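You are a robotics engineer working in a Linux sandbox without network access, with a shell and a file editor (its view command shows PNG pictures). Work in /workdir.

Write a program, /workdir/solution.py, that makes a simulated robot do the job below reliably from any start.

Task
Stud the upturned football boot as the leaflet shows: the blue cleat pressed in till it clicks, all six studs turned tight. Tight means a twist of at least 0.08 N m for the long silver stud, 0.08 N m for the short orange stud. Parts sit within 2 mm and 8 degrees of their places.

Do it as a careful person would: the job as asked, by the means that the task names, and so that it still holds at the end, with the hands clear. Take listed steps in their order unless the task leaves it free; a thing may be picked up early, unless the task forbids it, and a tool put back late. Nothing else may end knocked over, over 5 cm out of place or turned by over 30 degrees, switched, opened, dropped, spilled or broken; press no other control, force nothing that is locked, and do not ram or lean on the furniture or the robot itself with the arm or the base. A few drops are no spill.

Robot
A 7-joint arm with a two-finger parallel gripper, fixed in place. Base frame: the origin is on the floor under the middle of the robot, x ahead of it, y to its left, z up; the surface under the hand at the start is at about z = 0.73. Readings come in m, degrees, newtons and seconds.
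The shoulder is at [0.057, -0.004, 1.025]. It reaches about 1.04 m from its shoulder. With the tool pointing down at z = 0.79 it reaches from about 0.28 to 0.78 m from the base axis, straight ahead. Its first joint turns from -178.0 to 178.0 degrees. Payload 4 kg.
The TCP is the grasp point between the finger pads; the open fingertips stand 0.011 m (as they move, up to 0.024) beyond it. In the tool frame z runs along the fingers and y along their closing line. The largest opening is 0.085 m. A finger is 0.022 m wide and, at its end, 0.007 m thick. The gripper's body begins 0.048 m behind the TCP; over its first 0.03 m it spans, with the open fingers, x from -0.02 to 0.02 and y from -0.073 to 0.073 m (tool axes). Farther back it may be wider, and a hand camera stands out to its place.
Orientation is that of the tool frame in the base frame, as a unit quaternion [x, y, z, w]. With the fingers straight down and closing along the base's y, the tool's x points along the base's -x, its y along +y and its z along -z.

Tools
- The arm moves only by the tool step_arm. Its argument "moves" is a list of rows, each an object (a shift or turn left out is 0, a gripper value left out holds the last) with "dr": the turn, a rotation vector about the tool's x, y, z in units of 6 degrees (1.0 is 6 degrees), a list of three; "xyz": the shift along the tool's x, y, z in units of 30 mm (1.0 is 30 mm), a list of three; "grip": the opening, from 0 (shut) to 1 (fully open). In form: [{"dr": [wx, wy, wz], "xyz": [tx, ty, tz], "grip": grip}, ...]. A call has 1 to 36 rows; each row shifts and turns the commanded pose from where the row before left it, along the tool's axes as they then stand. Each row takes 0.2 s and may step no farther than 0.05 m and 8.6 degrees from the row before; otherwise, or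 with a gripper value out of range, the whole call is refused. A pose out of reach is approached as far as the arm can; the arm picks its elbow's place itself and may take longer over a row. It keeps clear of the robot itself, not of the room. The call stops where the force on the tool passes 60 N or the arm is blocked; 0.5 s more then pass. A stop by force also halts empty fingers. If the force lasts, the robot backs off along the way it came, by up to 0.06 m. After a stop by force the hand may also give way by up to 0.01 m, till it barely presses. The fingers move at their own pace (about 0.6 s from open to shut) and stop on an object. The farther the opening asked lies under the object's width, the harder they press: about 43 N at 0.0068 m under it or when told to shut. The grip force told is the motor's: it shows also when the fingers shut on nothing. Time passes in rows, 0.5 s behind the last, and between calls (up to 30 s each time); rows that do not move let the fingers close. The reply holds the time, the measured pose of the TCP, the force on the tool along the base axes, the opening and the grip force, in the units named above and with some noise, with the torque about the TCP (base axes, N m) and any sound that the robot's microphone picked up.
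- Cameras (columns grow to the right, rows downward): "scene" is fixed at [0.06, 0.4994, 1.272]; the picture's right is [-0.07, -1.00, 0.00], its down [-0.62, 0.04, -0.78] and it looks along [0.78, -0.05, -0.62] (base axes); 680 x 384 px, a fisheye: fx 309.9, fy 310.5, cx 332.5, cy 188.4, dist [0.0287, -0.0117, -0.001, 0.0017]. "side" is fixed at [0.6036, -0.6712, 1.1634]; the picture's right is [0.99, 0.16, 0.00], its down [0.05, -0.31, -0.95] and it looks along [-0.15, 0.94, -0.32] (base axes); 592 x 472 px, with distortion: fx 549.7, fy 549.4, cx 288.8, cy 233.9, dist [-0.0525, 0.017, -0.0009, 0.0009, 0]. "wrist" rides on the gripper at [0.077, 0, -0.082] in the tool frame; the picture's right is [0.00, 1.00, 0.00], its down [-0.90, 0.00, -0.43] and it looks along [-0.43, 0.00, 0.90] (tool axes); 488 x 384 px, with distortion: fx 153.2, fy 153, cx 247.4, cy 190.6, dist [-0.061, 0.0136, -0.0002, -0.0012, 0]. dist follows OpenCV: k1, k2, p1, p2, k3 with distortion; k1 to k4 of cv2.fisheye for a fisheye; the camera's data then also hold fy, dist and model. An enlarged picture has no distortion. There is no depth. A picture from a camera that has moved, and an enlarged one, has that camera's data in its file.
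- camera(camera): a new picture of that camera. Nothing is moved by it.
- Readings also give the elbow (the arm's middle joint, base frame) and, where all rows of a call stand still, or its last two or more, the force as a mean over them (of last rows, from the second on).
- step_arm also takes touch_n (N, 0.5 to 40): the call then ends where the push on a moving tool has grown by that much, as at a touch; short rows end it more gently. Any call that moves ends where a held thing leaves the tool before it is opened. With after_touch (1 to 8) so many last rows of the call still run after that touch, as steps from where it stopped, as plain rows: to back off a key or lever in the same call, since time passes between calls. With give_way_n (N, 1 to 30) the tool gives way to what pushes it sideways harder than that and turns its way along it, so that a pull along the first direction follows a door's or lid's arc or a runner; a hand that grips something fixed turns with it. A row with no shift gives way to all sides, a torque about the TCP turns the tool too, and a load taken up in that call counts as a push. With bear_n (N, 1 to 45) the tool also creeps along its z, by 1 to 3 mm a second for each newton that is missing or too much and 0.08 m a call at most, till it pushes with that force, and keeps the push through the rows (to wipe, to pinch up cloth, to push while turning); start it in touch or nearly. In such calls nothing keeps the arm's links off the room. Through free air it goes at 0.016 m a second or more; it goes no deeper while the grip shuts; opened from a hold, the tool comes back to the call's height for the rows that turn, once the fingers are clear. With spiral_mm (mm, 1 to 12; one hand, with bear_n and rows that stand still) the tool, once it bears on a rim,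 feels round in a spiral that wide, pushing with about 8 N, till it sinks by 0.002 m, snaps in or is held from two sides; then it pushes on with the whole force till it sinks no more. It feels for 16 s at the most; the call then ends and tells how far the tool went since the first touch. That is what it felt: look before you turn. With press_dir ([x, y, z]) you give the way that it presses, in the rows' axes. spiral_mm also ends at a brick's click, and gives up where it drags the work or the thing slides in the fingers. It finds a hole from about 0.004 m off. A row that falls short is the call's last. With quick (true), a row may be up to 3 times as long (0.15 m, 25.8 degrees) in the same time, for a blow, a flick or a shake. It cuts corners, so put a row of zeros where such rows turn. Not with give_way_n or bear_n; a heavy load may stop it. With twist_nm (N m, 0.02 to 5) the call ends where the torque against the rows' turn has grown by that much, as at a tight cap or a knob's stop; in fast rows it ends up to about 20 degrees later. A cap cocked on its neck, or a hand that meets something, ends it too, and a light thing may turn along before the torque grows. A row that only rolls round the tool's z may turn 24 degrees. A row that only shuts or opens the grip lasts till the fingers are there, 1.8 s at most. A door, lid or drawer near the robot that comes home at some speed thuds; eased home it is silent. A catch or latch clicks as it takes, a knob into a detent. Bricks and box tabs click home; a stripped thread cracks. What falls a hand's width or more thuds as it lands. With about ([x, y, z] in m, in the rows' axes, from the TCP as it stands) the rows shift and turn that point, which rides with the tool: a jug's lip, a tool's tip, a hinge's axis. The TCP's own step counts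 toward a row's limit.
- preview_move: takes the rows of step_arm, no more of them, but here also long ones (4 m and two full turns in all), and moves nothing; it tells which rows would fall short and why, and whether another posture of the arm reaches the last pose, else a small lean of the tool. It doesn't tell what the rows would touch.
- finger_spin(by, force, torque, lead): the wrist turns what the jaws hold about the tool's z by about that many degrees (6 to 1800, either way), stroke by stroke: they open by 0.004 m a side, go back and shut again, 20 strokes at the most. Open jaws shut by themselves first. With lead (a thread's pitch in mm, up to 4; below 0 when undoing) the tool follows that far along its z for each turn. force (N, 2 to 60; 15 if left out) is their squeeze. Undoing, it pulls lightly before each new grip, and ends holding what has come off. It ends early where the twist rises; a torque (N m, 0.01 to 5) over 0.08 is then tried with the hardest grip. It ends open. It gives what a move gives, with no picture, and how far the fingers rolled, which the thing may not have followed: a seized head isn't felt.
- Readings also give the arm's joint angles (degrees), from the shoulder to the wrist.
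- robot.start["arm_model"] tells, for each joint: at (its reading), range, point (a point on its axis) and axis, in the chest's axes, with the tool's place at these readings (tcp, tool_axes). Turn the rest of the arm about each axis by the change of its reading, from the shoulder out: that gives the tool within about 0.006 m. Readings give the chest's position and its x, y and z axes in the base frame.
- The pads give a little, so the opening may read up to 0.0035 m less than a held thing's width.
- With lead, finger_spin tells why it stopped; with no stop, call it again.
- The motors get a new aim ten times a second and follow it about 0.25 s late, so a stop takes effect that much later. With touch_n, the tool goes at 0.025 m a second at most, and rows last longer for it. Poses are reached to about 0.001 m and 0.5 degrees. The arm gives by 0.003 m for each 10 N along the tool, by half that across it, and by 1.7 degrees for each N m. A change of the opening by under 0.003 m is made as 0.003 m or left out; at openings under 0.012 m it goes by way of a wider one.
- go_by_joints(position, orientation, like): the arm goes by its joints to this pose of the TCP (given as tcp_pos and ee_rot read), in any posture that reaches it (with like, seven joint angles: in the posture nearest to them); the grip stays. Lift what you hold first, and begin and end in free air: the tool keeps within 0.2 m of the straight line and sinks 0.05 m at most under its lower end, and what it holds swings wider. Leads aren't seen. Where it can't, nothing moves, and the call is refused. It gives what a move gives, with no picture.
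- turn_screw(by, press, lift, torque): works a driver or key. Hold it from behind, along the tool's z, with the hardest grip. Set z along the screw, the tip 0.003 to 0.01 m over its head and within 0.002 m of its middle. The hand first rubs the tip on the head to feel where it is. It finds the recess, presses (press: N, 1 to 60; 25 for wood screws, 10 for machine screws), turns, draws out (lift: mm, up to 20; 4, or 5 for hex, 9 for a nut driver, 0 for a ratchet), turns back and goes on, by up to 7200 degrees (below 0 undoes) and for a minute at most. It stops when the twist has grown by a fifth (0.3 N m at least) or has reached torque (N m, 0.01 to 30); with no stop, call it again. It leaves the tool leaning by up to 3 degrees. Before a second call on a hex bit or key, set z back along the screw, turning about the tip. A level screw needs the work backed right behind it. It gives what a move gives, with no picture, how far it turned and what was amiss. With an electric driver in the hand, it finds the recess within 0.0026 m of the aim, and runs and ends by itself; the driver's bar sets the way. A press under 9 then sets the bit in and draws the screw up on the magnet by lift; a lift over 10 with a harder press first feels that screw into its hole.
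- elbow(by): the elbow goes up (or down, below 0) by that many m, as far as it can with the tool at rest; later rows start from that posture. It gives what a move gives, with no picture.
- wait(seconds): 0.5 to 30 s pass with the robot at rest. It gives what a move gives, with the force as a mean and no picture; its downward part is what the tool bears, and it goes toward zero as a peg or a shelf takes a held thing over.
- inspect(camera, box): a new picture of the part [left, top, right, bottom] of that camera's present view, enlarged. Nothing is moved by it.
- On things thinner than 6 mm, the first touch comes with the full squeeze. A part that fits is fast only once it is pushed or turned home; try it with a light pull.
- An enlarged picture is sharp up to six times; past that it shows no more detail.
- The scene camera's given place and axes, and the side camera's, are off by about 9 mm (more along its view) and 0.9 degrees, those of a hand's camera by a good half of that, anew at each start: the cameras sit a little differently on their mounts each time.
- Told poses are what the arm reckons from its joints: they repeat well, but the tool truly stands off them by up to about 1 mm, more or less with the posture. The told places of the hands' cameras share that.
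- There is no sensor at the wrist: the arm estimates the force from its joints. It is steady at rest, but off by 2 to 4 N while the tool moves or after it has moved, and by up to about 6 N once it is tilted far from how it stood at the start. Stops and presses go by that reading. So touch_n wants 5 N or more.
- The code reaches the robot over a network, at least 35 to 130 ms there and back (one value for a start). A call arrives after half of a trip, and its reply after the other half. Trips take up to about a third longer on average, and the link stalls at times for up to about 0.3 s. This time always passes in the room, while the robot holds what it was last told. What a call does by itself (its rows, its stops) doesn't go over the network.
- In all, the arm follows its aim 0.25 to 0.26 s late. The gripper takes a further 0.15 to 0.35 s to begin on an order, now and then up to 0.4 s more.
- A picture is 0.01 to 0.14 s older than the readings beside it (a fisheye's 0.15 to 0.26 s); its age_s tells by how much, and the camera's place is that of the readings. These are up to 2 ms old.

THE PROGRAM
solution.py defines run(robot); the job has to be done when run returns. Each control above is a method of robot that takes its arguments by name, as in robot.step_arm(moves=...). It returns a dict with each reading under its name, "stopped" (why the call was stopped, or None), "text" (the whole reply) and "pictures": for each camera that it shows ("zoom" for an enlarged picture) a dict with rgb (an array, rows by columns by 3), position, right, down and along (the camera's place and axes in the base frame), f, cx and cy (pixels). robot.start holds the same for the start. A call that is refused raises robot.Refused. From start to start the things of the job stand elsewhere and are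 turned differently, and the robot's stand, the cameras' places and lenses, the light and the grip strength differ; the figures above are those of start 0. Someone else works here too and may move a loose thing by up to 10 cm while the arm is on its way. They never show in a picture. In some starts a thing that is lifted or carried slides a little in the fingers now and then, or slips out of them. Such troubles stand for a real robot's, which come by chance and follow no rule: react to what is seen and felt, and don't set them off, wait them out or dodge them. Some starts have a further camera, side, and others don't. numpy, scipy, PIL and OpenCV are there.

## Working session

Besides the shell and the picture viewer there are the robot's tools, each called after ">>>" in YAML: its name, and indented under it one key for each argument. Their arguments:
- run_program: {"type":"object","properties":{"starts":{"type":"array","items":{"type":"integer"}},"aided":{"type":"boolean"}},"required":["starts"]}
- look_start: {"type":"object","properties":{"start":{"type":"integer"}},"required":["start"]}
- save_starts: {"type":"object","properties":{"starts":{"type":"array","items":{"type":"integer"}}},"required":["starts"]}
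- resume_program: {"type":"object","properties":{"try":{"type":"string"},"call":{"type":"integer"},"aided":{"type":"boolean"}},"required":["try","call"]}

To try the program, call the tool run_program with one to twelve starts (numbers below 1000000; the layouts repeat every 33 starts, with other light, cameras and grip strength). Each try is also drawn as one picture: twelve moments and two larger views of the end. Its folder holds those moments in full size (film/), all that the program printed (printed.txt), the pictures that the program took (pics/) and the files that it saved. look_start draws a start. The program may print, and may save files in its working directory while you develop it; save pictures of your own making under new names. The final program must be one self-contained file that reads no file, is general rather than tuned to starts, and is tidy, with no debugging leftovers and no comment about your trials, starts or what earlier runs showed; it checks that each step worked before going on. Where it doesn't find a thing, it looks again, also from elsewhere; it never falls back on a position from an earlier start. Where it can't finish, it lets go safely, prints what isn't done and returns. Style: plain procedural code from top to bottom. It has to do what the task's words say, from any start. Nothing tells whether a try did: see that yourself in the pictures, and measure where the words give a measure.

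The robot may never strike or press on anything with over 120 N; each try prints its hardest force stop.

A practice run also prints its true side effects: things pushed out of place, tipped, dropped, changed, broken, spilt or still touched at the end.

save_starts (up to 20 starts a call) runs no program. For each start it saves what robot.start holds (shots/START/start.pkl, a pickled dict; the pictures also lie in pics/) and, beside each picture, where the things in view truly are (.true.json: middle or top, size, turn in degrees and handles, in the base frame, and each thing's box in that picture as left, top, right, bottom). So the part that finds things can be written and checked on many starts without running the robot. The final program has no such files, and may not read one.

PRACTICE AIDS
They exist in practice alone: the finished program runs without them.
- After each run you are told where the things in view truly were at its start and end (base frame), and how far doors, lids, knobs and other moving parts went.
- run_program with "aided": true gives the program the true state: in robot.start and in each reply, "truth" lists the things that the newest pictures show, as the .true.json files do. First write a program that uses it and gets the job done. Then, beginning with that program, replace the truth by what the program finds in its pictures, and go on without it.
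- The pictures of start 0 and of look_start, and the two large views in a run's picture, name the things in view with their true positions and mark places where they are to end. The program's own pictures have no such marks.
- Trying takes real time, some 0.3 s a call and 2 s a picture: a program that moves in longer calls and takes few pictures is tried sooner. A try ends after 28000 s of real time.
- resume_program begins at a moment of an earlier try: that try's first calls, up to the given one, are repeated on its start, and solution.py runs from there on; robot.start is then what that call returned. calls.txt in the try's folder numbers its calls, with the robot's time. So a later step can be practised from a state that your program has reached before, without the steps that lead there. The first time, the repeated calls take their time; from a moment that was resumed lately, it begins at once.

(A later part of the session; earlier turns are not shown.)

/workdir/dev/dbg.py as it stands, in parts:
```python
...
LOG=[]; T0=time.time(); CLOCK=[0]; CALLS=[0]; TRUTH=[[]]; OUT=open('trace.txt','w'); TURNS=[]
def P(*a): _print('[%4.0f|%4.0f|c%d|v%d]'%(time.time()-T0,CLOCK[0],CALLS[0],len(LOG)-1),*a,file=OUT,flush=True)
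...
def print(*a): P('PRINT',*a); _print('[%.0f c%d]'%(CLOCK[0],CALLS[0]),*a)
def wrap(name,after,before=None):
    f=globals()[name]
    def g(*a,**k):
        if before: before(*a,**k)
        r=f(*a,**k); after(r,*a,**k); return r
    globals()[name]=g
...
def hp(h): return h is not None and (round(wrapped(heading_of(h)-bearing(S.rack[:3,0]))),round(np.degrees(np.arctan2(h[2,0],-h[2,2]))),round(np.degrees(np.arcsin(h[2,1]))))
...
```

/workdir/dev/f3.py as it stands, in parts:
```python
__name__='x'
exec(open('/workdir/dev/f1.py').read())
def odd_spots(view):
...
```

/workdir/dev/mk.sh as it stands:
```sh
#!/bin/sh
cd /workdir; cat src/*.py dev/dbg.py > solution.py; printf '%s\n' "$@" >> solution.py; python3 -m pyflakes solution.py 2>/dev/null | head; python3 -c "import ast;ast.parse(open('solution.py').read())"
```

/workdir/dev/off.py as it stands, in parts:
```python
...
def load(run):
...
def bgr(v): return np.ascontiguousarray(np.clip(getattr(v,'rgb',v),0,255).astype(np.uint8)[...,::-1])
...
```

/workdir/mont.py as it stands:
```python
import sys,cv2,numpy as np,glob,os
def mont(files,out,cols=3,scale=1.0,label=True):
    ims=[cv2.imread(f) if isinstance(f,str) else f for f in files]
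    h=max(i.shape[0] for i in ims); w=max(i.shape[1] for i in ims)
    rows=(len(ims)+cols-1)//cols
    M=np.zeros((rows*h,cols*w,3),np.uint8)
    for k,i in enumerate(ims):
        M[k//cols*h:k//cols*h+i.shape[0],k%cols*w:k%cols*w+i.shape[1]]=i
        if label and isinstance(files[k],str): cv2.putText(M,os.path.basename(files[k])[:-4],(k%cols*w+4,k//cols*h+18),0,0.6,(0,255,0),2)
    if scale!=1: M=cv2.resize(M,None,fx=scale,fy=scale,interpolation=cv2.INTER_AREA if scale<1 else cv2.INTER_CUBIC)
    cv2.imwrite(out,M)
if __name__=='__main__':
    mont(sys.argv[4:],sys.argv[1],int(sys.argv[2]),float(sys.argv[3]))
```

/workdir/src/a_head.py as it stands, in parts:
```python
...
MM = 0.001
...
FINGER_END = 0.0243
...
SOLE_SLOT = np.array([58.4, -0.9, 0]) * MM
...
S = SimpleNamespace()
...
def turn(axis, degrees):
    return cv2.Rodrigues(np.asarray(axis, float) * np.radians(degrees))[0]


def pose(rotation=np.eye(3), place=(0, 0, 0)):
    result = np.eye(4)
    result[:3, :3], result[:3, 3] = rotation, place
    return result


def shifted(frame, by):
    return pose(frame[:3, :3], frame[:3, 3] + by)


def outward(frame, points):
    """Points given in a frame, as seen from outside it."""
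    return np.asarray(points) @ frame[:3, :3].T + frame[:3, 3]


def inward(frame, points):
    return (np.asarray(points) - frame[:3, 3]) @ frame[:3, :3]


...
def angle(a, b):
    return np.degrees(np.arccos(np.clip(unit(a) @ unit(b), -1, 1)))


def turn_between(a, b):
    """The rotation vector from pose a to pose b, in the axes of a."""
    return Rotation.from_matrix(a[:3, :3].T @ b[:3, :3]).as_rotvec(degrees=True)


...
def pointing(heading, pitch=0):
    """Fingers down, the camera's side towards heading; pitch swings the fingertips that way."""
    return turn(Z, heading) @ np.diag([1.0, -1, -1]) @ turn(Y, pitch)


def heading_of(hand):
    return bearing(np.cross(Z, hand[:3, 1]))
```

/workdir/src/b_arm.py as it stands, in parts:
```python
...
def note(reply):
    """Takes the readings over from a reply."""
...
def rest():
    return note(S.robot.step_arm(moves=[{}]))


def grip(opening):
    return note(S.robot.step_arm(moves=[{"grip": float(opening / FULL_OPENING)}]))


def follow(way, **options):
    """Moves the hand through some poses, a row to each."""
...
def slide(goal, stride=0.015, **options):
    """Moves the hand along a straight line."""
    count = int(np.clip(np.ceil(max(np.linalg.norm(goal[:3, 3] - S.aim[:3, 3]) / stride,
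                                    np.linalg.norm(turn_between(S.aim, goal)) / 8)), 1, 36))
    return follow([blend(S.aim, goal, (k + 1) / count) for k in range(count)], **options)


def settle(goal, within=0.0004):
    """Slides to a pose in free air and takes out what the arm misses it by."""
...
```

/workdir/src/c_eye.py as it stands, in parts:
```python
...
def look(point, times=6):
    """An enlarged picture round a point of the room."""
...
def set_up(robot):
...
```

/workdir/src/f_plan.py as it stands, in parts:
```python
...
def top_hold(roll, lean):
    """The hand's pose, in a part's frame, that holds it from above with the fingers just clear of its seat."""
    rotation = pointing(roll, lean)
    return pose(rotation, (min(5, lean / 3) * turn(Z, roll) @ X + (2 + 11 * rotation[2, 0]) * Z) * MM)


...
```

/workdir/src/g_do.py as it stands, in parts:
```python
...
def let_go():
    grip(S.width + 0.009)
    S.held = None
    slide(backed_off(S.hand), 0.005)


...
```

```bash
cd /workdir && cut -c1-230 runs/015_start0/trace.txt | head -48
```

```text
[  15|  16|c9|v4] fit [8. 6.]
[  17|  16|c10|v5] leaflet 0.91 [-188.   60.  -14.]
[  27|  27|c16|v9] fit [15. 11.]
[  33|  33|c22|v13] fit [23. 16.]
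[  37|  37|c25|v14] fit [28. 16.]
[  42|  42|c28|v15] fit [32. 16.]
[  48|  50|c31|v16] fit [36. 16.]
[  49|  50|c31|v16] fit [36. 16.]
[  49|  50|c31|v16] bench [-4.27  0.17 -2.47] [ 0.07 -0.52  0.04] 0.9995 rack [503.6  -26.8  745.91] -44.91 boot [ -0.1  157.99 117.14] -44.9
[  57|  59|c34|v17] leaflet 0.80 [-188.   60.  -14.]
[  60|  59|c36|v19] identify cleat [-20.  63.  -8.] c(-21.5,63.6,-10.1)t90b15/0.86 TRUE ('centre', array([ 0.28,  0.44, -0.24]), 90)
[  62|  59|c37|v20] identify orange [-172.   28.   -8.] o(-173.2,26.9,-8.0)t90b57/0.71 TRUE ('orange', array([-0.02, -0.46, -0.09]), 90)
[  64|  59|c38|v21] identify orange [149.  86.  -8.] o(147.7,85.2,-8.0)t90b58/0.77 TRUE ('orange', array([ 0.38,  0.24, -0.09]), 90)
[  66|  59|c39|v22] identify orange [-66.  76.  -8.] o(-63.8,75.7,-8.0)t90b164/0.79 TRUE ('orange', array([-0.12, -0.16, -0.09]), 90)
[  68|  59|c40|v23] identify orange [18. 84. -8.] o(17.7,83.2,-6.0)t180b98/0.91 TRUE ('orange', array([-0.12,  0.64, -0.09]), 180)
[  70|  59|c41|v24] identify silver [74. 72. -8.] s(71.5,72.2,-8.0)t90b-45/0.63 TRUE ('silver', array([ 0.18,  0.84, -0.09]), 90)
[  71|  59|c42|v25] identify silver [-39. -65.  -8.] None TRUE None
[  72|  59|c43|v26] identify silver [-149.  -54.   -8.] None TRUE None
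[  73|  59|c44|v27] identify silver [-69. -67.  -8.] None TRUE None
[  78|  72|c48|v29] identify silver [-166.  -31.   -8.] s(-167.5,-29.6,-8.0)t90b-25/0.74 TRUE ('silver', array([ 0.13, -0.51, -0.09]), 90)
[  79|  72|c49|v30] identify silver [-270.  -65.   -8.] None TRUE None
[  80|  72|c50|v31] identify silver [-166.  -65.   -8.] None TRUE None
[  80|  72|c51|v32] identify silver [-138.  -64.   -8.] None TRUE None
[  80|  72|c51|v32] survey o(17.7,83.2,-6.0)t180b98/0.91 c(-21.5,63.6,-10.1)t90b15/0.86 o(-63.8,75.7,-8.0)t90b164/0.79 o(147.7,85.2,-8.0)t90b58/0.77 s(-167.5,-29.6,-8.0)t90b-25/0.74 o(-173.2,26.9,-8.0)t90b57/0.71 s(71.5,72.2,-8.0)
[  80|  72|c51|v32] work namespace(heading=0, lean=0, stroke=0)
[  83|  72|c51|v32] move c(-21.5,63.6,-10.1)t90b15/0.86 (-74, -15, 0) (180, -15, 0) [210.4    0.13 -11.65]
[  93|  84|c55|v33] identify cleat [-22.  64. -10.] c(-21.4,63.7,-10.1)t90b15/0.84 TRUE ('centre', array([ 0.48,  0.41, -0.24]), 90)
[ 100|  92|c59|v33] pick True w19.1
[ 130| 115|c68|v34] identify cleat [211.  -0. -10.] c(210.4,0.1,-10.1)t90b-90/0.77 TRUE ('centre', array([-0.35,  0.72, -0.24]), 90)
[ 130| 115|c68|v34] move c(210.4,0.1,-10.1)t90b-90/0.77 (-90, 0, 0) False False
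[ 144| 132|c72|v35] identify cleat [210.   0. -10.] c(210.9,-0.1,-10.1)t90b-89/0.93 TRUE ('centre', array([-0.15,  0.24, -0.24]), 90)
[ 145| 134|c73|v35] settle miss [-0.3  -0.58 -0.06]
[ 151| 139|c76|v35] pick True w20.7
[ 154| 140|c78|v36] held w20.7 prior [-8.32 -0.   -4.63] a90 fit [-8.32 -0.57 -4.43] a90 0.79 free [-8.53  0.1  -3.99] a87 0.92 TRUE (array([-7.9 , -0.59, -5.26]), 90, 90)
[ 179| 156|c84|v37] held w20.7 prior [-8.53 -0.   -3.99] a87 fit [-8.53 -0.28 -5.59] a87 0.68 free [-22.34   0.3  -11.31] a72 1.14 TRUE (array([-8.52,  0.33, -6.08]), 3, 0)
[ 185| 161|c87|v37] touch 3.51 of 7.0 off [0.15 0.33] (90, 73, 0)
[ 187| 162|c88|v37] in -0.49 off [0.15 0.13]
[ 192| 167|c92|v38] identify cleat [138.  -0.   2.] c(137.9,1.6,6.5)t57b89/0.69 TRUE None
[ 193| 167|c92|v38] move c(137.9,1.6,6.5)t57b89/0.69 (90, 16, 0) False False
[ 203| 177|c96|v39] identify cleat [138.   2.   6.] c(137.2,-4.2,6.5)t58b-90/0.62 TRUE None
[ 203| 177|c96|v39] pick False w29.7
[ 203| 177|c96|v39] move c(137.2,-4.2,6.5)t58b-90/0.69 (-90, 16, 0) False False
[ 216| 192|c100|v40] identify cleat [137.  -4.   6.] c(138.6,3.3,6.5)t57b89/0.60 TRUE None
[ 216| 192|c100|v40] pick False w29.7
[ 216| 192|c100|v40] move c(138.6,3.3,6.5)t57b89/0.69 (90, 16, 0) False False
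[ 229| 206|c104|v41] identify cleat [139.   3.   6.] c(137.3,-3.8,6.5)t58b-90/0.62 TRUE None
[ 229| 206|c104|v41] pick False w29.7
[ 229| 206|c104|v41] move c(137.3,-3.8,6.5)t58b-90/0.69 (-90, 16, 0) False False
```

```bash
cd /workdir && cat > dev/v1.py <<'EOF'
__name__='x'
exec(open('/workdir/dev/f1.py').read())
ims=[]
for a in sys.argv[1:]:
    run,ids=a.split(':'); V=load(run)
    for i in eval('['+ids+']'):
        im=bgr(V[i]); cv2.putText(im,f'{run[9:]}:{i}',(4,20),0,.7,(0,255,0),2); ims.append(im)
print(ims[0].shape)
mont(ims,'v/a.png',4 if len(ims)>6 else 3,.8 if len(ims)>6 else 1)
EOF
python3 dev/v1.py 015_start0:36,37,38,39 015_start1:56,57,91,92,107,108,111,112
```

```text
(385, 488, 3)
```

View /workdir/v/a.png

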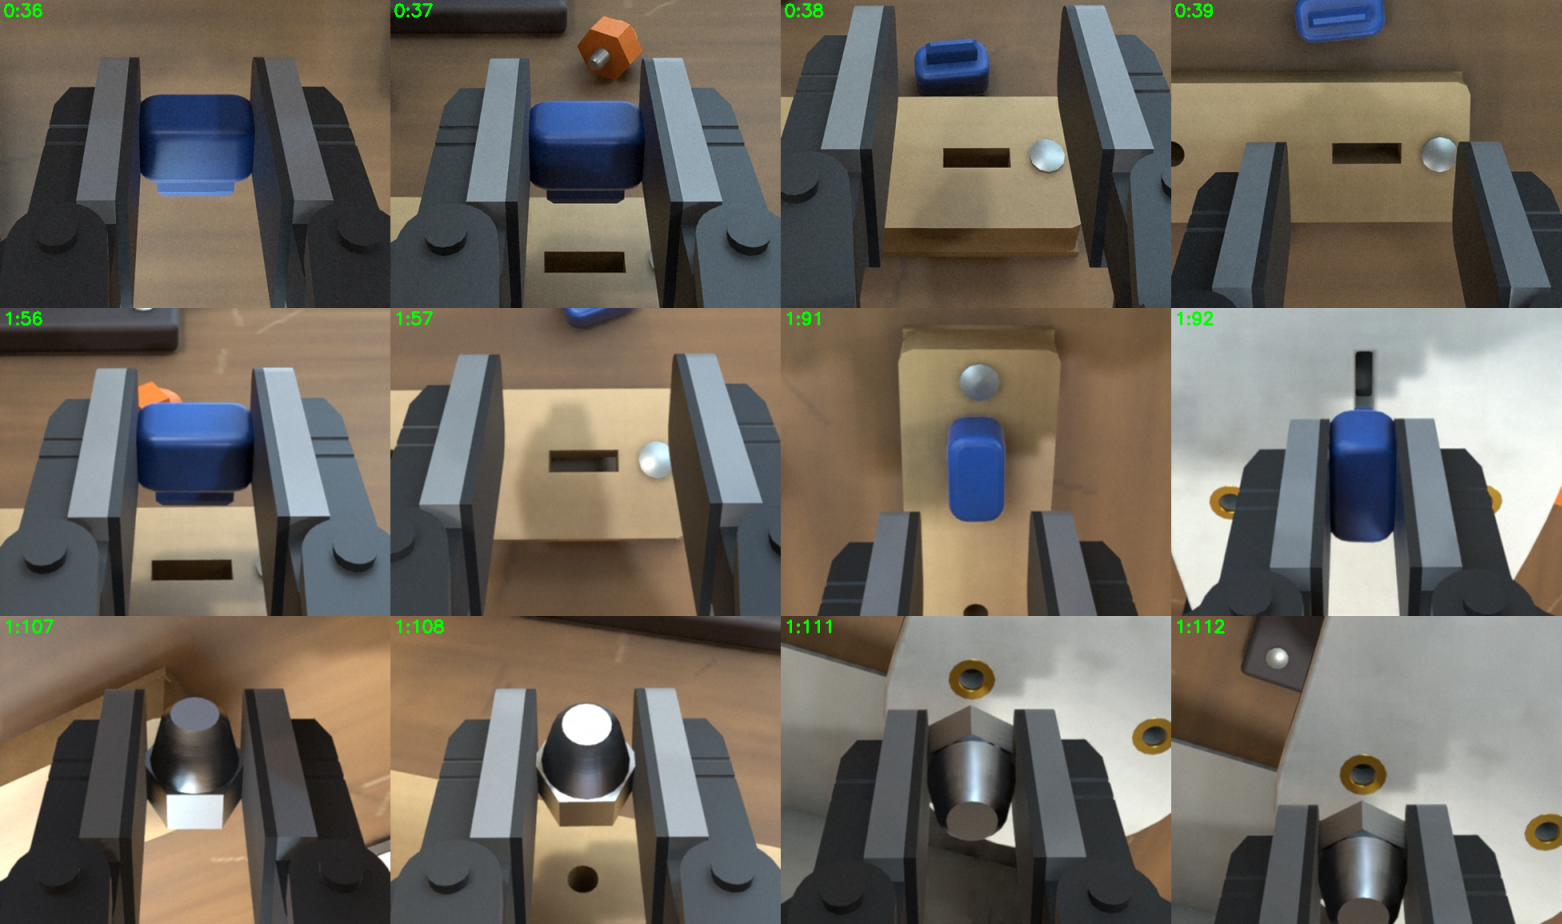

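```bash
cd /workdir && cut -c1-200 runs/015_start6/trace.txt | grep -v -e identify -e 'fit \[[0-9 .]*\]$' -e work -e leaflet| cut -c12- | head -70
```

```text
c37|v22] bench [-5.5   5.26 -3.9 ] [-0.05  0.32  0.35] 1.0035 rack [503.63  43.47 746.22] -45.14 boot [ -0.33 157.81 117.26] -45.05
c54|v35] survey c(3.9,56.0,-10.1)t90b-24/0.98 o(145.4,75.3,-8.0)t90b175/0.85 o(-103.0,-43.7,-8.0)t90b-91/0.84 o(64.8,68.5,-8.0)t90b52/0.76 s(148.9,42.0,-8.0)t90b-137/0.69 s(-202.4,-27.9,-8.
c54|v35] move c(3.9,56.0,-10.1)t90b-24/0.98 (-114, -15, 0) (-160, -15, 0) [210.33   0.26 -11.65]
c62|v36] pick True w19.2
c70|v37] move c(209.6,0.3,-10.1)t90b-70/0.88 (-71, 0, 0) False False
c76|v38]    > stopped in row 7: the force on the tool changed by as much as was asked; the commanded pose now lies on the row's line, as far along as the tool got F [-0.1, 1.3, 3.7]
c76|v38] PRINT Setback with a blue cleat: the fingers met something above the blue cleat
c99|v52] survey o(145.3,75.3,-8.0)t90b175/0.84 c(209.2,-0.5,-10.1)t90b-70/0.82 o(64.8,68.3,-8.0)t90b52/0.77 o(197.9,-27.2,-8.0)t90b-92/0.74 o(-102.8,-44.2,-8.0)t90b-91/0.72 s(148.9,41.8,-8.
c99|v52] move o(197.9,-27.2,-8.0)t90b-92/0.74 (-93, 0, 0) (-70, 0, 0) [210.1   59.72 -14.5 ]
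c107|v53] pick True w18.1
c114|v54] move c(209.2,-0.5,-10.1)t90b-70/0.82 (-71, 0, 0) False False
c122|v55] pick True w20.7
c124|v56] held w20.7 prior [-8.18 -0.   -4.39] a90 fit [-8.18 -0.35 -5.49] a90 0.70 free [-10.59   0.3   -1.75] a89 0.97 TRUE (array([-7.75,  0.08, -4.52]), 90, 90)
c130|v57] held w20.7 prior [-10.59  -0.    -1.75] a89 fit [-10.59   0.02  -3.05] a89 0.72 free [-16.05  -0.    -0.5 ] a50 0.92 TRUE (array([-9.36,  0.35, -5.67]), 1, 0)
c134|v57] touch 2.59 of 7.0 off [-0.11  0.3 ] (90, 50, 0)
c135|v57] in -0.09 off [0.39 0.47]
c139|v58] move c(139.5,9.6,2.5)t0b45/0.83 (6, 0, 0) False False
c150|v59] pick True w17.3
c155|v60] held w17.3 prior [-0.07 -0.   -0.19] a0 fit [-0.07  1.08 -1.99] a0 0.26 free [ 6.57 -1.3  10.84] a42 0.20 TRUE (array([-1.57,  2.82, -3.3 ]), 43, 0)
c155|v60] PRINT Setback with a blue cleat: the blue cleat sits askew in the fingers
c183|v73] survey o(-103.2,-43.9,-8.0)t90b-91/0.82 o(145.0,75.6,-8.0)t90b174/0.79 c(212.8,1.7,-10.1)t90b19/0.78 o(64.8,68.3,-8.0)t90b52/0.76 o(210.1,59.7,-8.0)t90b-70/0.69 s(148.9,41.7,-8.0)
c183|v73] move c(212.8,1.7,-10.1)t90b19/0.78 (19, 0, 0) False False
c187|v74] pick False w27.2
c187|v74] move c(213.7,2.9,-9.5)t58b19/0.78 (19, 16, 0) False False
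c191|v75] pick False w27.2
c191|v75] move c(212.6,2.4,-10.1)t90b20/0.78 (20, 0, 0) False False
c198|v76] settle miss [ 0.3   0.57 -0.37]
c201|v76] pick True w20.7
c203|v77] held w20.7 prior [-7.29 -0.   -4.5 ] a90 fit [-7.29  0.05 -5.3 ] a90 0.70 free [-7.04 -0.   -5.31] a85 0.97 TRUE (array([-7.32,  0.1 , -5.03]), 90, 90)
c209|v78] held w20.7 prior [-7.04 -0.   -5.31] a85 fit [-7.04  0.35 -5.71] a85 0.76 free [-8.94  0.3  -2.71] a91 0.80 TRUE (array([-7.96, -0.43, -5.57]), 5, 0)
c213|v78] touch 3.03 of 7.0 off [0.24 0.16] (90, 85, 0)
c214|v78] in 2.14 off [0.38 0.22]
c218|v79] move c(136.9,0.4,2.5)t0b45/0.70 (0, 0, 0) False False
c229|v80] pick True w12.0
c234|v81] held w12.0 prior [-0.29 -0.   -0.79] a0 fit [-0.29  0.47 -1.39] a0 0.73 free [-4.89  0.4   3.91] a6 0.96 TRUE (array([ 0.05,  0.17, -1.1 ]), 0, 0)
c235|v82] sole misses []
c241|v82] touch 3.17 of 7.0 off [-0.    0.43] (0, 6, 0)
c242|v82] in 0.97 off [0.4  0.43]
c243|v82] cleat 15 0.9674181248283675 dict_keys(['stopped', 'text', 'time_s', 'tcp_pos', 'ee_rot', 'wrist_force', 'mean force', 'wrist_torque', 'width', 'finger_force', 'joint angles', 'elb
c244|v82] cleat 30 0.8581844715397358 dict_keys(['stopped', 'text', 'time_s', 'tcp_pos', 'ee_rot', 'wrist_force', 'mean force', 'wrist_torque', 'width', 'finger_force', 'joint angles', 'elb
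c245|v82] cleat 45 -0.8455954843886726 dict_keys(['stopped', 'text', 'time_s', 'tcp_pos', 'ee_rot', 'wrist_force', 'mean force', 'wrist_torque', 'width', 'finger_force', 'joint angles', 'el
c263|v91] survey o(145.5,75.1,-8.0)t90b175/0.85 o(65.0,68.3,-8.0)t90b52/0.78 o(210.9,59.2,-8.0)t90b-70/0.78 s(-201.9,-27.7,-8.0)t90b9/0.77 o(-103.0,-44.2,-8.0)t90b-91/0.74 s(149.0,41.7,-8.0
c263|v91] move s(-201.9,-27.7,-8.0)t90b9/0.77 (9, 0, 0) False False
c268|v92] settle miss [-0.53 -0.3  -0.42]
c271|v92] pick True w18.4
c273|v93] held w18.4 prior [-4.05 -0.   -6.11] a90 fit [-4.05  0.2  -5.91] a90 0.86 free [-3.85  0.2  -6.31] a91 0.88 TRUE (array([-4.26,  0.88, -5.89]), 90, 90)
c278|v94] held w18.4 prior [-4.05 -0.   -5.91] a90 fit [-4.05 -0.3  -6.81] a90 0.81 free [-3.85 -0.3  -7.01] a89 0.82 TRUE (array([-5.07, -0.08, -6.97]), 0, 0)
c280|v94] touch 2.60 of 6.0 off [-0.02 -0.6 ] (90, 90, 0)
c281|v94] in 0.53 off [ 0.07 -0.46]
c285|v95] move s(46.3,-0.1,6.5)t0b45/0.82 (-179, 30, 0) False False
c300|v96] pick True w16.0
c305|v97] held w16.0 prior [-4.65 -0.   -1.71] a30 fit [-4.65 -0.18 -1.31] a30 0.71 free [-4.65 -0.1  -1.41] a31 0.77 TRUE (array([-4.56,  0.14, -1.63]), 0, 0)
c306|v98] sole misses []
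c312|v98] touch 4.01 of 6.0 off [0.57 0.35] (170, 30, 0)
c316|v98] touch 4.88 of 6.0 off [ 0.33 -0.28] (170, 30, 0)
c316|v98] mouth, sole level -0.49
c336|v98] settle miss [-0.55 -0.55 -0.28]
c381|v98] settle miss [-0.65 -0.49  0.07]
c458|v98] turned 860
c459|v98] PRINT Setback with a long silver stud: the long silver stud did not run down its thread
c481|v111] survey o(145.8,75.3,-8.0)t90b175/0.86 o(211.2,59.4,-8.0)t90b-70/0.78 o(65.1,68.3,-8.0)t90b52/0.75 o(-102.9,-44.3,-8.0)t90b-91/0.73 s(149.2,41.8,-8.0)t90b-138/0.69
c481|v111] move s(149.2,41.8,-8.0)t90b-138/0.69 (-63, 0, 0) (5, 0, 0) [209.1   -0.39 -14.5 ]
c488|v112] settle miss [ 0.22 -0.63 -0.22]
c491|v112] pick True w24.9
c498|v113] move s(209.8,-0.2,-8.0)t90b-69/0.93 (-70, 0, 0) False False
c506|v114] pick True w18.4
c508|v115] held w18.4 prior [-4.31 -0.   -6.31] a90 fit [-4.31 -0.13 -5.91] a90 0.82 free [-3.35 -0.2  -7.19] a90 0.93 TRUE (array([-3.64,  0.69, -6.29]), 90, 90)
c516|v116] held w18.4 prior [-3.35 -0.   -7.19] a90 fit [-3.35 -0.28 -8.19] a90 0.75 free [-3.78 -0.2  -7.37] a89 0.79 TRUE (array([-4.3 , -0.37, -7.43]), 0, 0)
c518|v116] touch 2.53 of 6.0 off [ 0.53 -0.16] (90, 90, 0)
c519|v116] in 1.46 off [ 0.37 -0.18]
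```

```bash
cd /workdir && grep 'cleat 45' runs/015_start1/trace.txt | cut -c200-; grep -n -i -e click -e sound -e thud runs/015_start*/{trace,calls}.txt | cut -c1-200 | head; tail -22 runs/015_start6/trace.txt | grep -v identify | cut -c12-170; cat > dev/t1.py <<'EOF'
exec(open('/workdir/dev/off.py').read())
for run in sys.argv[1:]:
    T=pickle.load(open(f'runs/{run}/log.pkl','rb'))['turns']; last=1e9; line=''
    for n,turned,axis,flats,w,sq,hand,ft,t in T:
        if turned<last: line+='\n%s stud %d t=%d: '%(run,n,t); a0=axis; f0=None
        last=turned
        if turned%360==20 or (turned<360 and turned%60==20): line+=' |%d a(%.1f,%.1f) f%.1f:'%(turned,*(axis-a0)[:2]/MM,flats/MM)
        line+=' %d'%round((w-flats)/MM*10)
    print(line)
EOF
python3 dev/t1.py 015_start1 015_start6
```

```text
lbow', "joints allow a turn about the tool's z of", 'chest position', 'chest axes', 'truth', 'pictures'])
runs/015_start6/trace.txt:163:[ 864| 834|c562|v120]    > heard: thud F [-0.1, 1.3, 1.4]
runs/015_start6/trace.txt:164:[ 866| 836|c563|v120]    > heard: thud F [16.1, 1.1, 6.5]
c582|v120] PRINT Setback with a long silver stud: the long silver stud did not run down its thread
c588|v121] leaflet 0.83 [-161.   48.  -14.]
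c612|v139] survey o(145.4,75.1,-8.0)t90b174/0.84 o(210.8,59.2,-8.0)t90b-70/0.79 o(-103.0,-44.4,-8.0)t90b-91/0.76 o(64.8,68.2,-8.0)t90b52/0.76 s(-21.0,-65.7,-8.
c612|v139] work namespace(heading=170, lean=30, stroke=60)
c612|v139] move s(-21.0,-65.7,-8.0)t90b-4/0.60 (-5, 0, 0) False False
c616|v140] PRINT Setback with a long silver stud: the long silver stud is no longer where it was
c616|v140] END

015_start1 stud 1 t=637:  |20 a(0.0,0.0) f16.0: 0 0 0 |80 a(-0.1,0.2) f16.0: 0 0 0 |140 a(-0.2,0.4) f16.0: 0 0 0 |200 a(-0.2,0.2) f16.0: 0 0 0 |260 a(-0.3,0.2) f16.0: 0 0 0 |320 a(-0.4,0.0) f16.0: 0 0 0 |380 a(-0.3,0.1) f16.0: 0 0 0 0 0 0 0 0 0 0 0 0 0 0 0 0 0 0 |740 a(-0.1,0.4) f16.0: 0 0 0 0 0 0 0 0 0 0 0 0 0 0 0 0 0 0 |1100 a(-0.3,0.2) f16.0: 0 0 0 0 0 0 0 0 0 0 0 0 0 0 0 0 0 0 |1460 a(-0.4,0.1) f16.0: 0 0 0 0 0 0 0 0 0 0 0 0 0 0 0 0 0 0 |1820 a(-0.1,0.1) f16.0: 0 0 0 0 0 0 0 0 0 0 0 0 0 0 0 0 0 0 |2180 a(-0.2,0.2) f16.0: 19

015_start6 stud 1 t=503:  |20 a(0.0,0.0) f16.0: 0 0 0 |80 a(-0.5,0.7) f16.0: 0 0 0 |140 a(-0.8,0.9) f16.0: 0 0 0 |200 a(-0.8,0.9) f16.0: 0 0 0 |260 a(-0.5,0.8) f16.0: 0 0 0 |320 a(-0.8,0.9) f16.0: 0 0 0 |380 a(-1.1,0.9) f16.0: 0 0 0 0 0 0 0 0 0 0 0 0 0 0 0 0 0 0 |740 a(-1.0,0.7) f16.0: 0 0 0 0 0 0 12
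015_start6 stud 1 t=829:  |20 a(0.0,0.0) f16.0: 0 0 -4 |80 a(1.1,-0.3) f13.7: 7 7 4 |140 a(0.5,-0.1) f13.1: 10
```

```bash
cd /workdir && cat > /tmp/t.py <<'EOF'
exec(open('/workdir/dev/off.py').read())
for run,a,b in (('015_start6',700,860),('015_start1',2080,2180)):
    T=pickle.load(open(f'runs/{run}/log.pkl','rb'))['turns']
    for n,turned,axis,flats,w,sq,hand,ft,t in T:
        if a<=turned<=b: print(turned,t,w,sq,inward(hand,axis+.004*Z)/MM,round(heading_of(hand),1),round(angle(hand[:3,2],-Z),1),ft)
EOF
python3 /tmp/t.py; sed -n '450,459p' runs/015_start6/calls.txt | cut -c1-150; ls runs/015_start6 runs/015_start6/film; python3 dev/v1.py 015_start6:97,98,119,120,81,82
```

```text
700 643.9 0.016 18.8 [-6.19  0.07  1.48] 85.2 30.8 ([5.8, 15.2, 1.4], [-0.44, 0.02, 0.02])
720 645.0 0.016 18.7 [-6.24 -0.13  1.56] 65.4 30.7 ([4.1, 13.8, 1.6], [-0.22, 0.07, 0.06])
740 651.8 0.016 18.0 [ 1.36 -0.35  5.96] 104.8 30.0 ([7.2, 5.2, 1.5], [-0.37, 0.28, 0.25])
760 653.0 0.016 18.9 [ 1.42 -0.29  5.59] 84.9 30.2 ([1.7, 3.4, 1.4], [-0.41, 0.22, 0.4])
780 654.1 0.016 18.6 [ 1.3  -0.09  5.34] 65.3 30.0 ([-3.8, 4.2, 3.2], [-0.24, 0.45, 0.22])
800 660.4 0.016 18.9 [ 1.92 -0.13  6.49] 104.9 30.0 ([7.1, 3.1, 2.4], [-0.24, 0.23, 0.17])
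820 661.6 0.016 19.0 [1.64 0.06 6.03] 85.0 30.1 ([0.3, 3.7, 3.4], [-0.23, 0.11, 0.14])
840 662.8 0.016 18.6 [1.76 0.15 5.83] 65.6 30.4 ([-5.5, 3.1, 7.3], [-0.46, 0.12, 0.26])
860 669.6 0.016 5.4 [ 3.46 -0.67  7.13] 105.0 29.9 ([4.5, 2.2, 0.7], [-0.2, -0.33, -0.24])
2080 895.6 0.016 19.9 [-0.42 -0.06 -0.68] -65.5 0.3 ([-0.1, -1.5, 1.4], [-0.14, 0.19, -0.02])
2100 896.5 0.016 20.0 [-0.35 -0.09 -0.68] -85.4 0.2 ([-0.3, -2.3, 1.2], [-0.08, 0.09, -0.09])
2120 901.7 0.016 19.8 [-0.76  0.06 -0.87] -45.2 0.1 ([1.4, -1.9, 1.5], [-0.11, 0.14, 0.12])
2140 902.5 0.016 19.6 [-0.73  0.05 -0.88] -65.3 0.3 ([-0.4, -2.2, 0.4], [-0.06, 0.0, -0.07])
2160 903.4 0.016 19.5 [-0.7   0.13 -1.07] -84.9 0.1 ([0.0, -3.2, 1.9], [-0.19, 0.12, 0.07])
2180 908.5 0.0179 20.4 [-0.14  0.02 -0.17] -45.0 0.1 ([1.6, 0.4, 3.9], [-0.25, 0.26, 0.11])
450 659.2 s step_arm
451 660.4 s step_arm
452 661.6 s step_arm
453 662.8 s step_arm
454 664.2 s step_arm
455 666.5 s step_arm
456 667.7 s step_arm
457 669.6 s step_arm
458 671.5 s step_arm
459 673.3 s step_arm
runs/015_start6:
calls.txt
film
film.png
log.pkl
pics
printed.txt
solution.py
trace.txt

runs/015_start6/film:
00_0s.png
01_44s.png
02_70s.png
03_126s.png
04_162s.png
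05_224s.png
06_290s.png
07_400s.png
08_494s.png
09_676s.png
10_790s.png
11_900s.png
(385, 488, 3)
```

View /workdir/v/a.png

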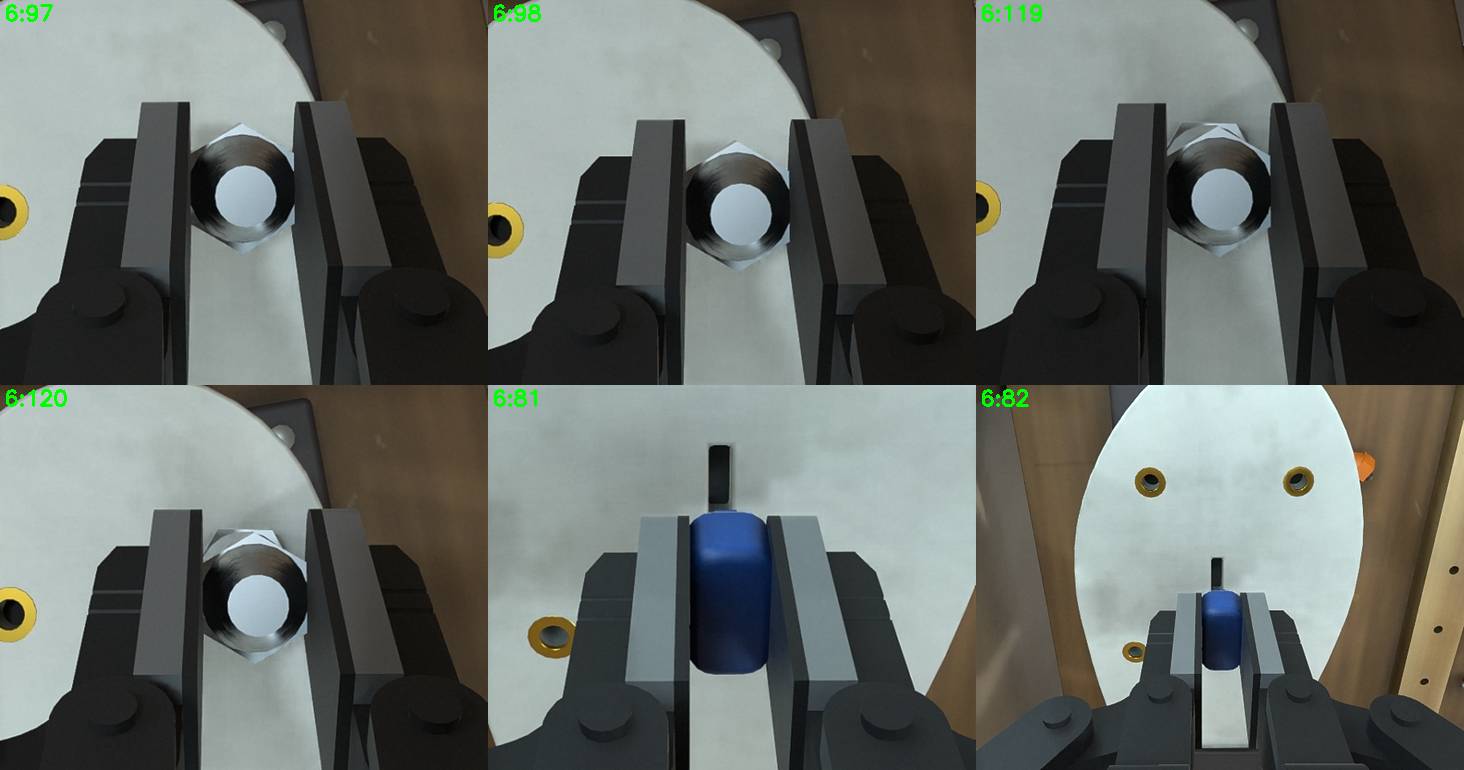

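```bash
cd /workdir && cat >> dev/dbg.py <<'EOF'
import copy
SNAPS={}
def snap(name):
    def before(*a,**k): SNAPS[(name,CALLS[0])]=copy.deepcopy(({k:v for k,v in vars(S).items() if k not in('robot','hand_shapes','lens')},a)); P('@',name)
    wrap(name,lambda *a,**k:None,before)
for _n in ('survey','pick','stand_in_rack','come_over_sole','press_cleat','screw_stud'):
    if _n in globals(): snap(_n)
def dump():
    pickle.dump(dict(views=LOG,turns=TURNS,snaps=SNAPS,S={k:v for k,v in vars(S).items() if k not in('robot','hand_shapes')}),open('log.pkl','wb'))
def restore(robot,run,name=None,call=None):
    L=pickle.load(open(f'/workdir/runs/{run}/log.pkl','rb')); vars(S).update(L['S']); a=None
    if name: st,a=L['snaps'][(name,call)]; vars(S).update(st); CALLS[0]=call
    S.robot,S.hand_shapes=robot,{}; note(robot.start)
    if not name: S.aim=S.hand
    return a
EOF
cat > dev/r4.py <<'EOF'
def _run(robot):
    restore(robot,'015_start6'); slot=outward(S.boot,SOLE_SLOT)
    P('hand',(S.hand[:3,3]-slot)/MM,hp(S.hand))
    let_go(); grip(0)
    top=pose(S.boot[:3,:3]@pointing(0),slot+.02*Z); settle(top)
    for k in range(24):
        r=slide(shifted(S.aim,-.001*Z)); P(k,(S.hand[:3,3]-slot)/MM,r['wrist_force'],S.width)
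        if 'click' in r['text'] or r['stopped']: P(list(r.keys()),r.get('heard')); break
    slide(top); slide(shifted(top,.03*Z)); rest(); look(slot); P([t for t in TRUTH[0] if 'cleat' in t['name']])
    axis=slot+np.array([-.1,-.1,.05]); hold=top_hold(0,30); slide(shifted(hold,axis)); settle(shifted(hold,axis))
    for quick,gr in ((False,0),(True,0),(False,1)):
        for c in range(4):
            for a,b in ((0,-20),(-20,-40),(-40,-60),(-60,0)):
                if gr and a in (0,-60): grip(.0135 if a==0 else .025)
                follow([pose(turn(Z,d),axis)@hold for d in np.linspace(a,b,abs(a-b)*3//20+1)[1:]],quick=quick)
            P(quick,gr,(S.hand-S.aim)[:3,3]/MM,turn_between(S.aim,S.hand))
    slide(shifted(S.aim,.05*Z)); h=S.hand
    note(S.robot.step_arm(moves=[{'dr':[0,0,1.25],'xyz':[.3,0,0]}]*8)); rest(); P(inward(h@pose(place=-FINGER_END*Z),outward(S.hand,-FINGER_END*Z))/MM,[sum(turn(Z,7.5*(k+o))@X*9 for k in range(8)) for o in (0,.5,1)])
EOF
dev/mk.sh "$(cat dev/r4.py)"
```

```text
(no output)
```

>>> resume_program:
  try: "015_start6"
  call: 242
  aided: true

```text
start 6: the program ran to its end; ended at 508 s after 100 calls; force stops 0; side effects: none; picture: runs/016_start6/film.png
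truly, at the start (base frame, m): blue centre cleat middle [0.546, 0.08, 0.736], turned 21.0 degrees; long silver stud middle [0.341, 0.167, 0.738], turned -36.0 degrees; long silver stud middle [0.638, -0.032, 0.738], turned 87.0 degrees; short orange stud middle [0.598, 0.046, 0.738], turned 7.0 degrees; short orange stud middle [0.659, -0.006, 0.738], turned 130.0 degrees; short orange stud middle [0.629, -0.114, 0.738], turned -125.0 degrees; short orange stud middle [0.4, 0.085, 0.738], turned -137.0 degrees; boot leaflet middle [0.347, 0.414, 0.863], turned -46.0 degrees; yellow sneaker middle [0.043, 0.678, 1.038], turned -135.0 degrees
truly, at the end (base frame, m): blue centre cleat middle [0.656, 0.114, 0.866], turned 133.0 degrees; long silver stud middle [0.341, 0.167, 0.738], turned -36.0 degrees; long silver stud middle [0.638, -0.032, 0.738], turned 87.0 degrees; short orange stud middle [0.598, 0.046, 0.738], turned 7.0 degrees; short orange stud middle [0.659, -0.006, 0.738], turned 130.0 degrees; short orange stud middle [0.694, -0.063, 0.738], turned -115.0 degrees; short orange stud middle [0.4, 0.085, 0.738], turned -137.0 degrees; black heel tip middle [0.736, -0.127, 0.745], turned 45.0 degrees; worn heel tip middle [0.828, -0.202, 0.87], turned 45.0 degrees; black heel tip middle [0.783, -0.08, 0.745], turned 45.0 degrees
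end t=508 real=367 calls=100 views=1 fitted=1
```

```bash
cd /workdir && cut -d']' -f2- runs/016_start6/trace.txt | cut -c1-330
```

```text
 hand [ 3.7  -2.64  8.27] (0, 6, 0)
 settle miss [ 0.35  0.53 -0.48]
 0 [ 0.57  0.28 19.12] [0.2, 1.0, 0.8] 0.0
 1 [ 0.35  0.43 17.62] [0.1, 0.2, 1.3] 0.0
 2 [ 0.57  0.48 16.52] [0.2, 0.0, 1.4] 0.0
 3 [ 0.45  0.43 16.32] [0.3, -0.1, 1.3] 0.0
 4 [ 0.45  0.63 14.72] [0.1, 0.8, 3.3] 0.0
 5 [ 0.55  0.53 13.32] [0.1, 1.0, 3.8] 0.0
 6 [ 0.55  0.63 13.32] [0.1, 0.8, 3.9] 0.0
 7 [ 0.67  0.68 13.22] [0.3, 1.1, 6.1] 0.0
 8 [ 0.77  0.68 13.22] [-0.1, 1.1, 7.7] 0.0
 9 [ 0.8   0.71 13.12] [-0.6, 0.9, 9.1] 0.0
 10 [ 0.8   0.71 13.12] [-1.1, 0.7, 10.5] 0.0
 11 [ 0.9   0.71 13.02] [-1.6, 0.6, 11.9] 0.0
 12 [ 0.92  0.76 13.02] [-2.0, 0.6, 13.5] 0.0
 13 [ 0.92  0.76 13.02] [-2.6, 0.5, 14.7] 0.0
 14 [ 0.92  0.86 12.92] [-2.8, 0.4, 16.0] 0.0
 15 [ 1.02  0.86 12.82] [-3.3, 0.4, 17.4] 0.0
    > heard: snap F [-3.5, 0.6, 17.1]
 16 [ 0.22  0.66 12.12] [-3.5, 0.6, 17.1] 0.0
 17 [ 0.18  0.69 12.12] [-3.2, 0.7, 18.5] 0.0
 18 [ 0.18  0.69 12.12] [-3.7, 0.4, 19.9] 0.0
 19 [ 0.18  0.69 12.12] [-4.0, 0.5, 21.2] 0.0
 20 [ 0.16  0.64 12.12] [-4.5, 0.4, 22.8] 0.0
 21 [ 0.22  0.67 12.12] [-5.0, 0.2, 24.1] 0.0
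 22 [ 0.22  0.67 12.02] [-5.6, 0.2, 25.6] 0.0
 23 [ 0.22  0.67 12.02] [-6.2, 0.0, 27.0] 0.0
 [{'name': 'blue centre cleat', 'centre': [0.656, 0.114, 0.866], 'size': [0.021, 0.012, 0.019], 'yaw': 133.0, 'tilt': 0, 'foot_top_z': [0.856, 0.875]}]
 False 0 [ 0.02  0.18 -0.34] [ 0.06 -0.09 -0.22]
 False 0 [-0.74  0.52 -1.02] [ 0.17  0.02 -0.19]
 False 0 [-2.18  0.99 -0.99] [-0.13  0.16 -0.39]
 False 0 [-2.2   1.25 -0.99] [ 0.01  0.13 -0.47]
 True 0 [-3.34  1.23 -1.02] [-0.05  0.02 -0.25]
 True 0 [-3.9   2.13 -0.99] [-0.04  0.13 -0.72]
 True 0 [-4.48  2.42 -0.84] [-0.07 -0.09 -0.61]
 True 0 [-4.7   2.43 -0.89] [-0.05  0.13 -0.25]
 False 1 [-6.14  2.86 -1.42] [ 0.03  0.02 -0.11]
 False 1 [-6.78  3.29 -1.24] [-0.13 -0.09 -0.39]
 False 1 [-7.7   3.91 -0.99] [-0.1   0.13 -0.5 ]
 False 1 [-7.68  5.19 -0.84] [ 0.09 -0.09 -0.33]
 [62.34 30.33  0.54] [array([61.71, 30.43,  0.  ]), array([59.59, 34.4 ,  0.  ]), array([57.21, 38.23,  0.  ])]
 END
```

```bash
cd /workdir && cat > dev/r4.py <<'EOF'
def _run(robot):
    set_up(robot)
    for key,v,n in (('xyz',[.0014,0,0],3),('xyz',[.004,0,0],2),('xyz',[.0064,0,0],1),('xyz',[-.014,0,0],2),('xyz',[.0014,.03,.004],2),('xyz',[.0333,-.0333,.0333],1),('dr',[0,0,.004],3),('dr',[.014,0,.114],2)):
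        h=S.hand@pose(place=-FINGER_END*Z)
        for _ in range(n): note(S.robot.step_arm(moves=[{key:v}]*36))
        g=S.hand@pose(place=-FINGER_END*Z)
        P(key,v,'per row x1000',inward(h,g[:3,3])/.03/36/n*1000,turn_between(h,g)/6/36/n*1000)
    for dr,v in (([0,0,1.2],[0,.03,0]),([0,0,1.2],[0,.3,0]),([.6,0,1],[0,.03,0])):
        h=S.hand@pose(place=-FINGER_END*Z); T=pose(turn(dr,6),np.array(v)*.03); I=np.linalg.inv(T)
        rows=[{'dr':dr,'xyz':v}]*6+[{'dr':(-np.array(dr)).tolist(),'xyz':(I[:3,3]/.03).tolist()}]*6
        for _ in range(3): note(S.robot.step_arm(moves=rows*3))
        g=S.hand@pose(place=-FINGER_END*Z); P(dr,v,inward(h,g[:3,3])/MM,turn_between(h,g))
EOF
dev/mk.sh "$(cat dev/r4.py)"
```

```text
(no output)
```

>>> run_program:
  starts: [0]
  aided: true

```text
start 0: the program ran to its end; ended at 197 s after 25 calls; force stops 0; side effects: none; picture: runs/017_start0/film.png
truly, at the start (base frame, m): blue centre cleat middle [0.533, 0.033, 0.736], turned 62.0 degrees; long silver stud middle [0.364, 0.071, 0.738], turned -160.0 degrees; long silver stud middle [0.605, -0.027, 0.738], turned -90.0 degrees; short orange stud middle [0.4, 0.115, 0.738], turned 12.0 degrees; short orange stud middle [0.668, -0.071, 0.738], turned 13.0 degrees; short orange stud middle [0.575, 0.019, 0.74], turned -156.0 degrees; short orange stud middle [0.512, 0.072, 0.738], turned 119.0 degrees; boot leaflet middle [0.334, 0.368, 0.863], turned -45.0 degrees
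truly, at the end (base frame, m): blue centre cleat middle [0.533, 0.033, 0.736], turned 62.0 degrees; long silver stud middle [0.364, 0.071, 0.738], turned -160.0 degrees; long silver stud middle [0.605, -0.027, 0.738], turned -90.0 degrees; short orange stud middle [0.4, 0.115, 0.738], turned 12.0 degrees; short orange stud middle [0.668, -0.071, 0.738], turned 13.0 degrees; short orange stud middle [0.575, 0.019, 0.74], turned -156.0 degrees; short orange stud middle [0.512, 0.072, 0.738], turned 119.0 degrees; boot leaflet middle [0.334, 0.368, 0.863], turned -45.0 degrees
end t=197 real=123 calls=25 views=0 fitted=0
```

```bash
cd /workdir && cut -d']' -f2- runs/017_start0/trace.txt | cut -c1-330
```

```text
 xyz [0.0014, 0, 0] per row x1000 [ 0.03  0.03 -0.  ] [0. 0. 0.]
 xyz [0.004, 0, 0] per row x1000 [3.56 0.05 0.09] [0. 0. 0.]
 xyz [0.0064, 0, 0] per row x1000 [ 5.93  0.28 -0.29] [0. 0. 0.]
 xyz [-0.014, 0, 0] per row x1000 [-13.33  -0.37  -0.11] [0. 0. 0.]
 xyz [0.0014, 0.03, 0.004] per row x1000 [ 0.24 30.15  3.46] [0. 0. 0.]
 xyz [0.0333, -0.0333, 0.0333] per row x1000 [ 33.12 -32.9   33.24] [0. 0. 0.]
 dr [0, 0, 0.004] per row x1000 [-0.03 -0.03 -0.03] [0.   0.   3.01]
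 dr [0.014, 0, 0.114] per row x1000 [-0.01 -0.28  0.05] [ 13.01   0.42 113.98]
 [0, 0, 1.2] [0, 0.03, 0] [ 0.97 -0.25 -0.02] [ 0.06 -0.41  0.02]
 [0, 0, 1.2] [0, 0.3, 0] [1.24 2.17 0.15] [-0.1   0.04 -0.1 ]
 [0.6, 0, 1] [0, 0.03, 0] [-0.69 -0.69  2.6 ] [0.   0.26 0.14]
 END
```

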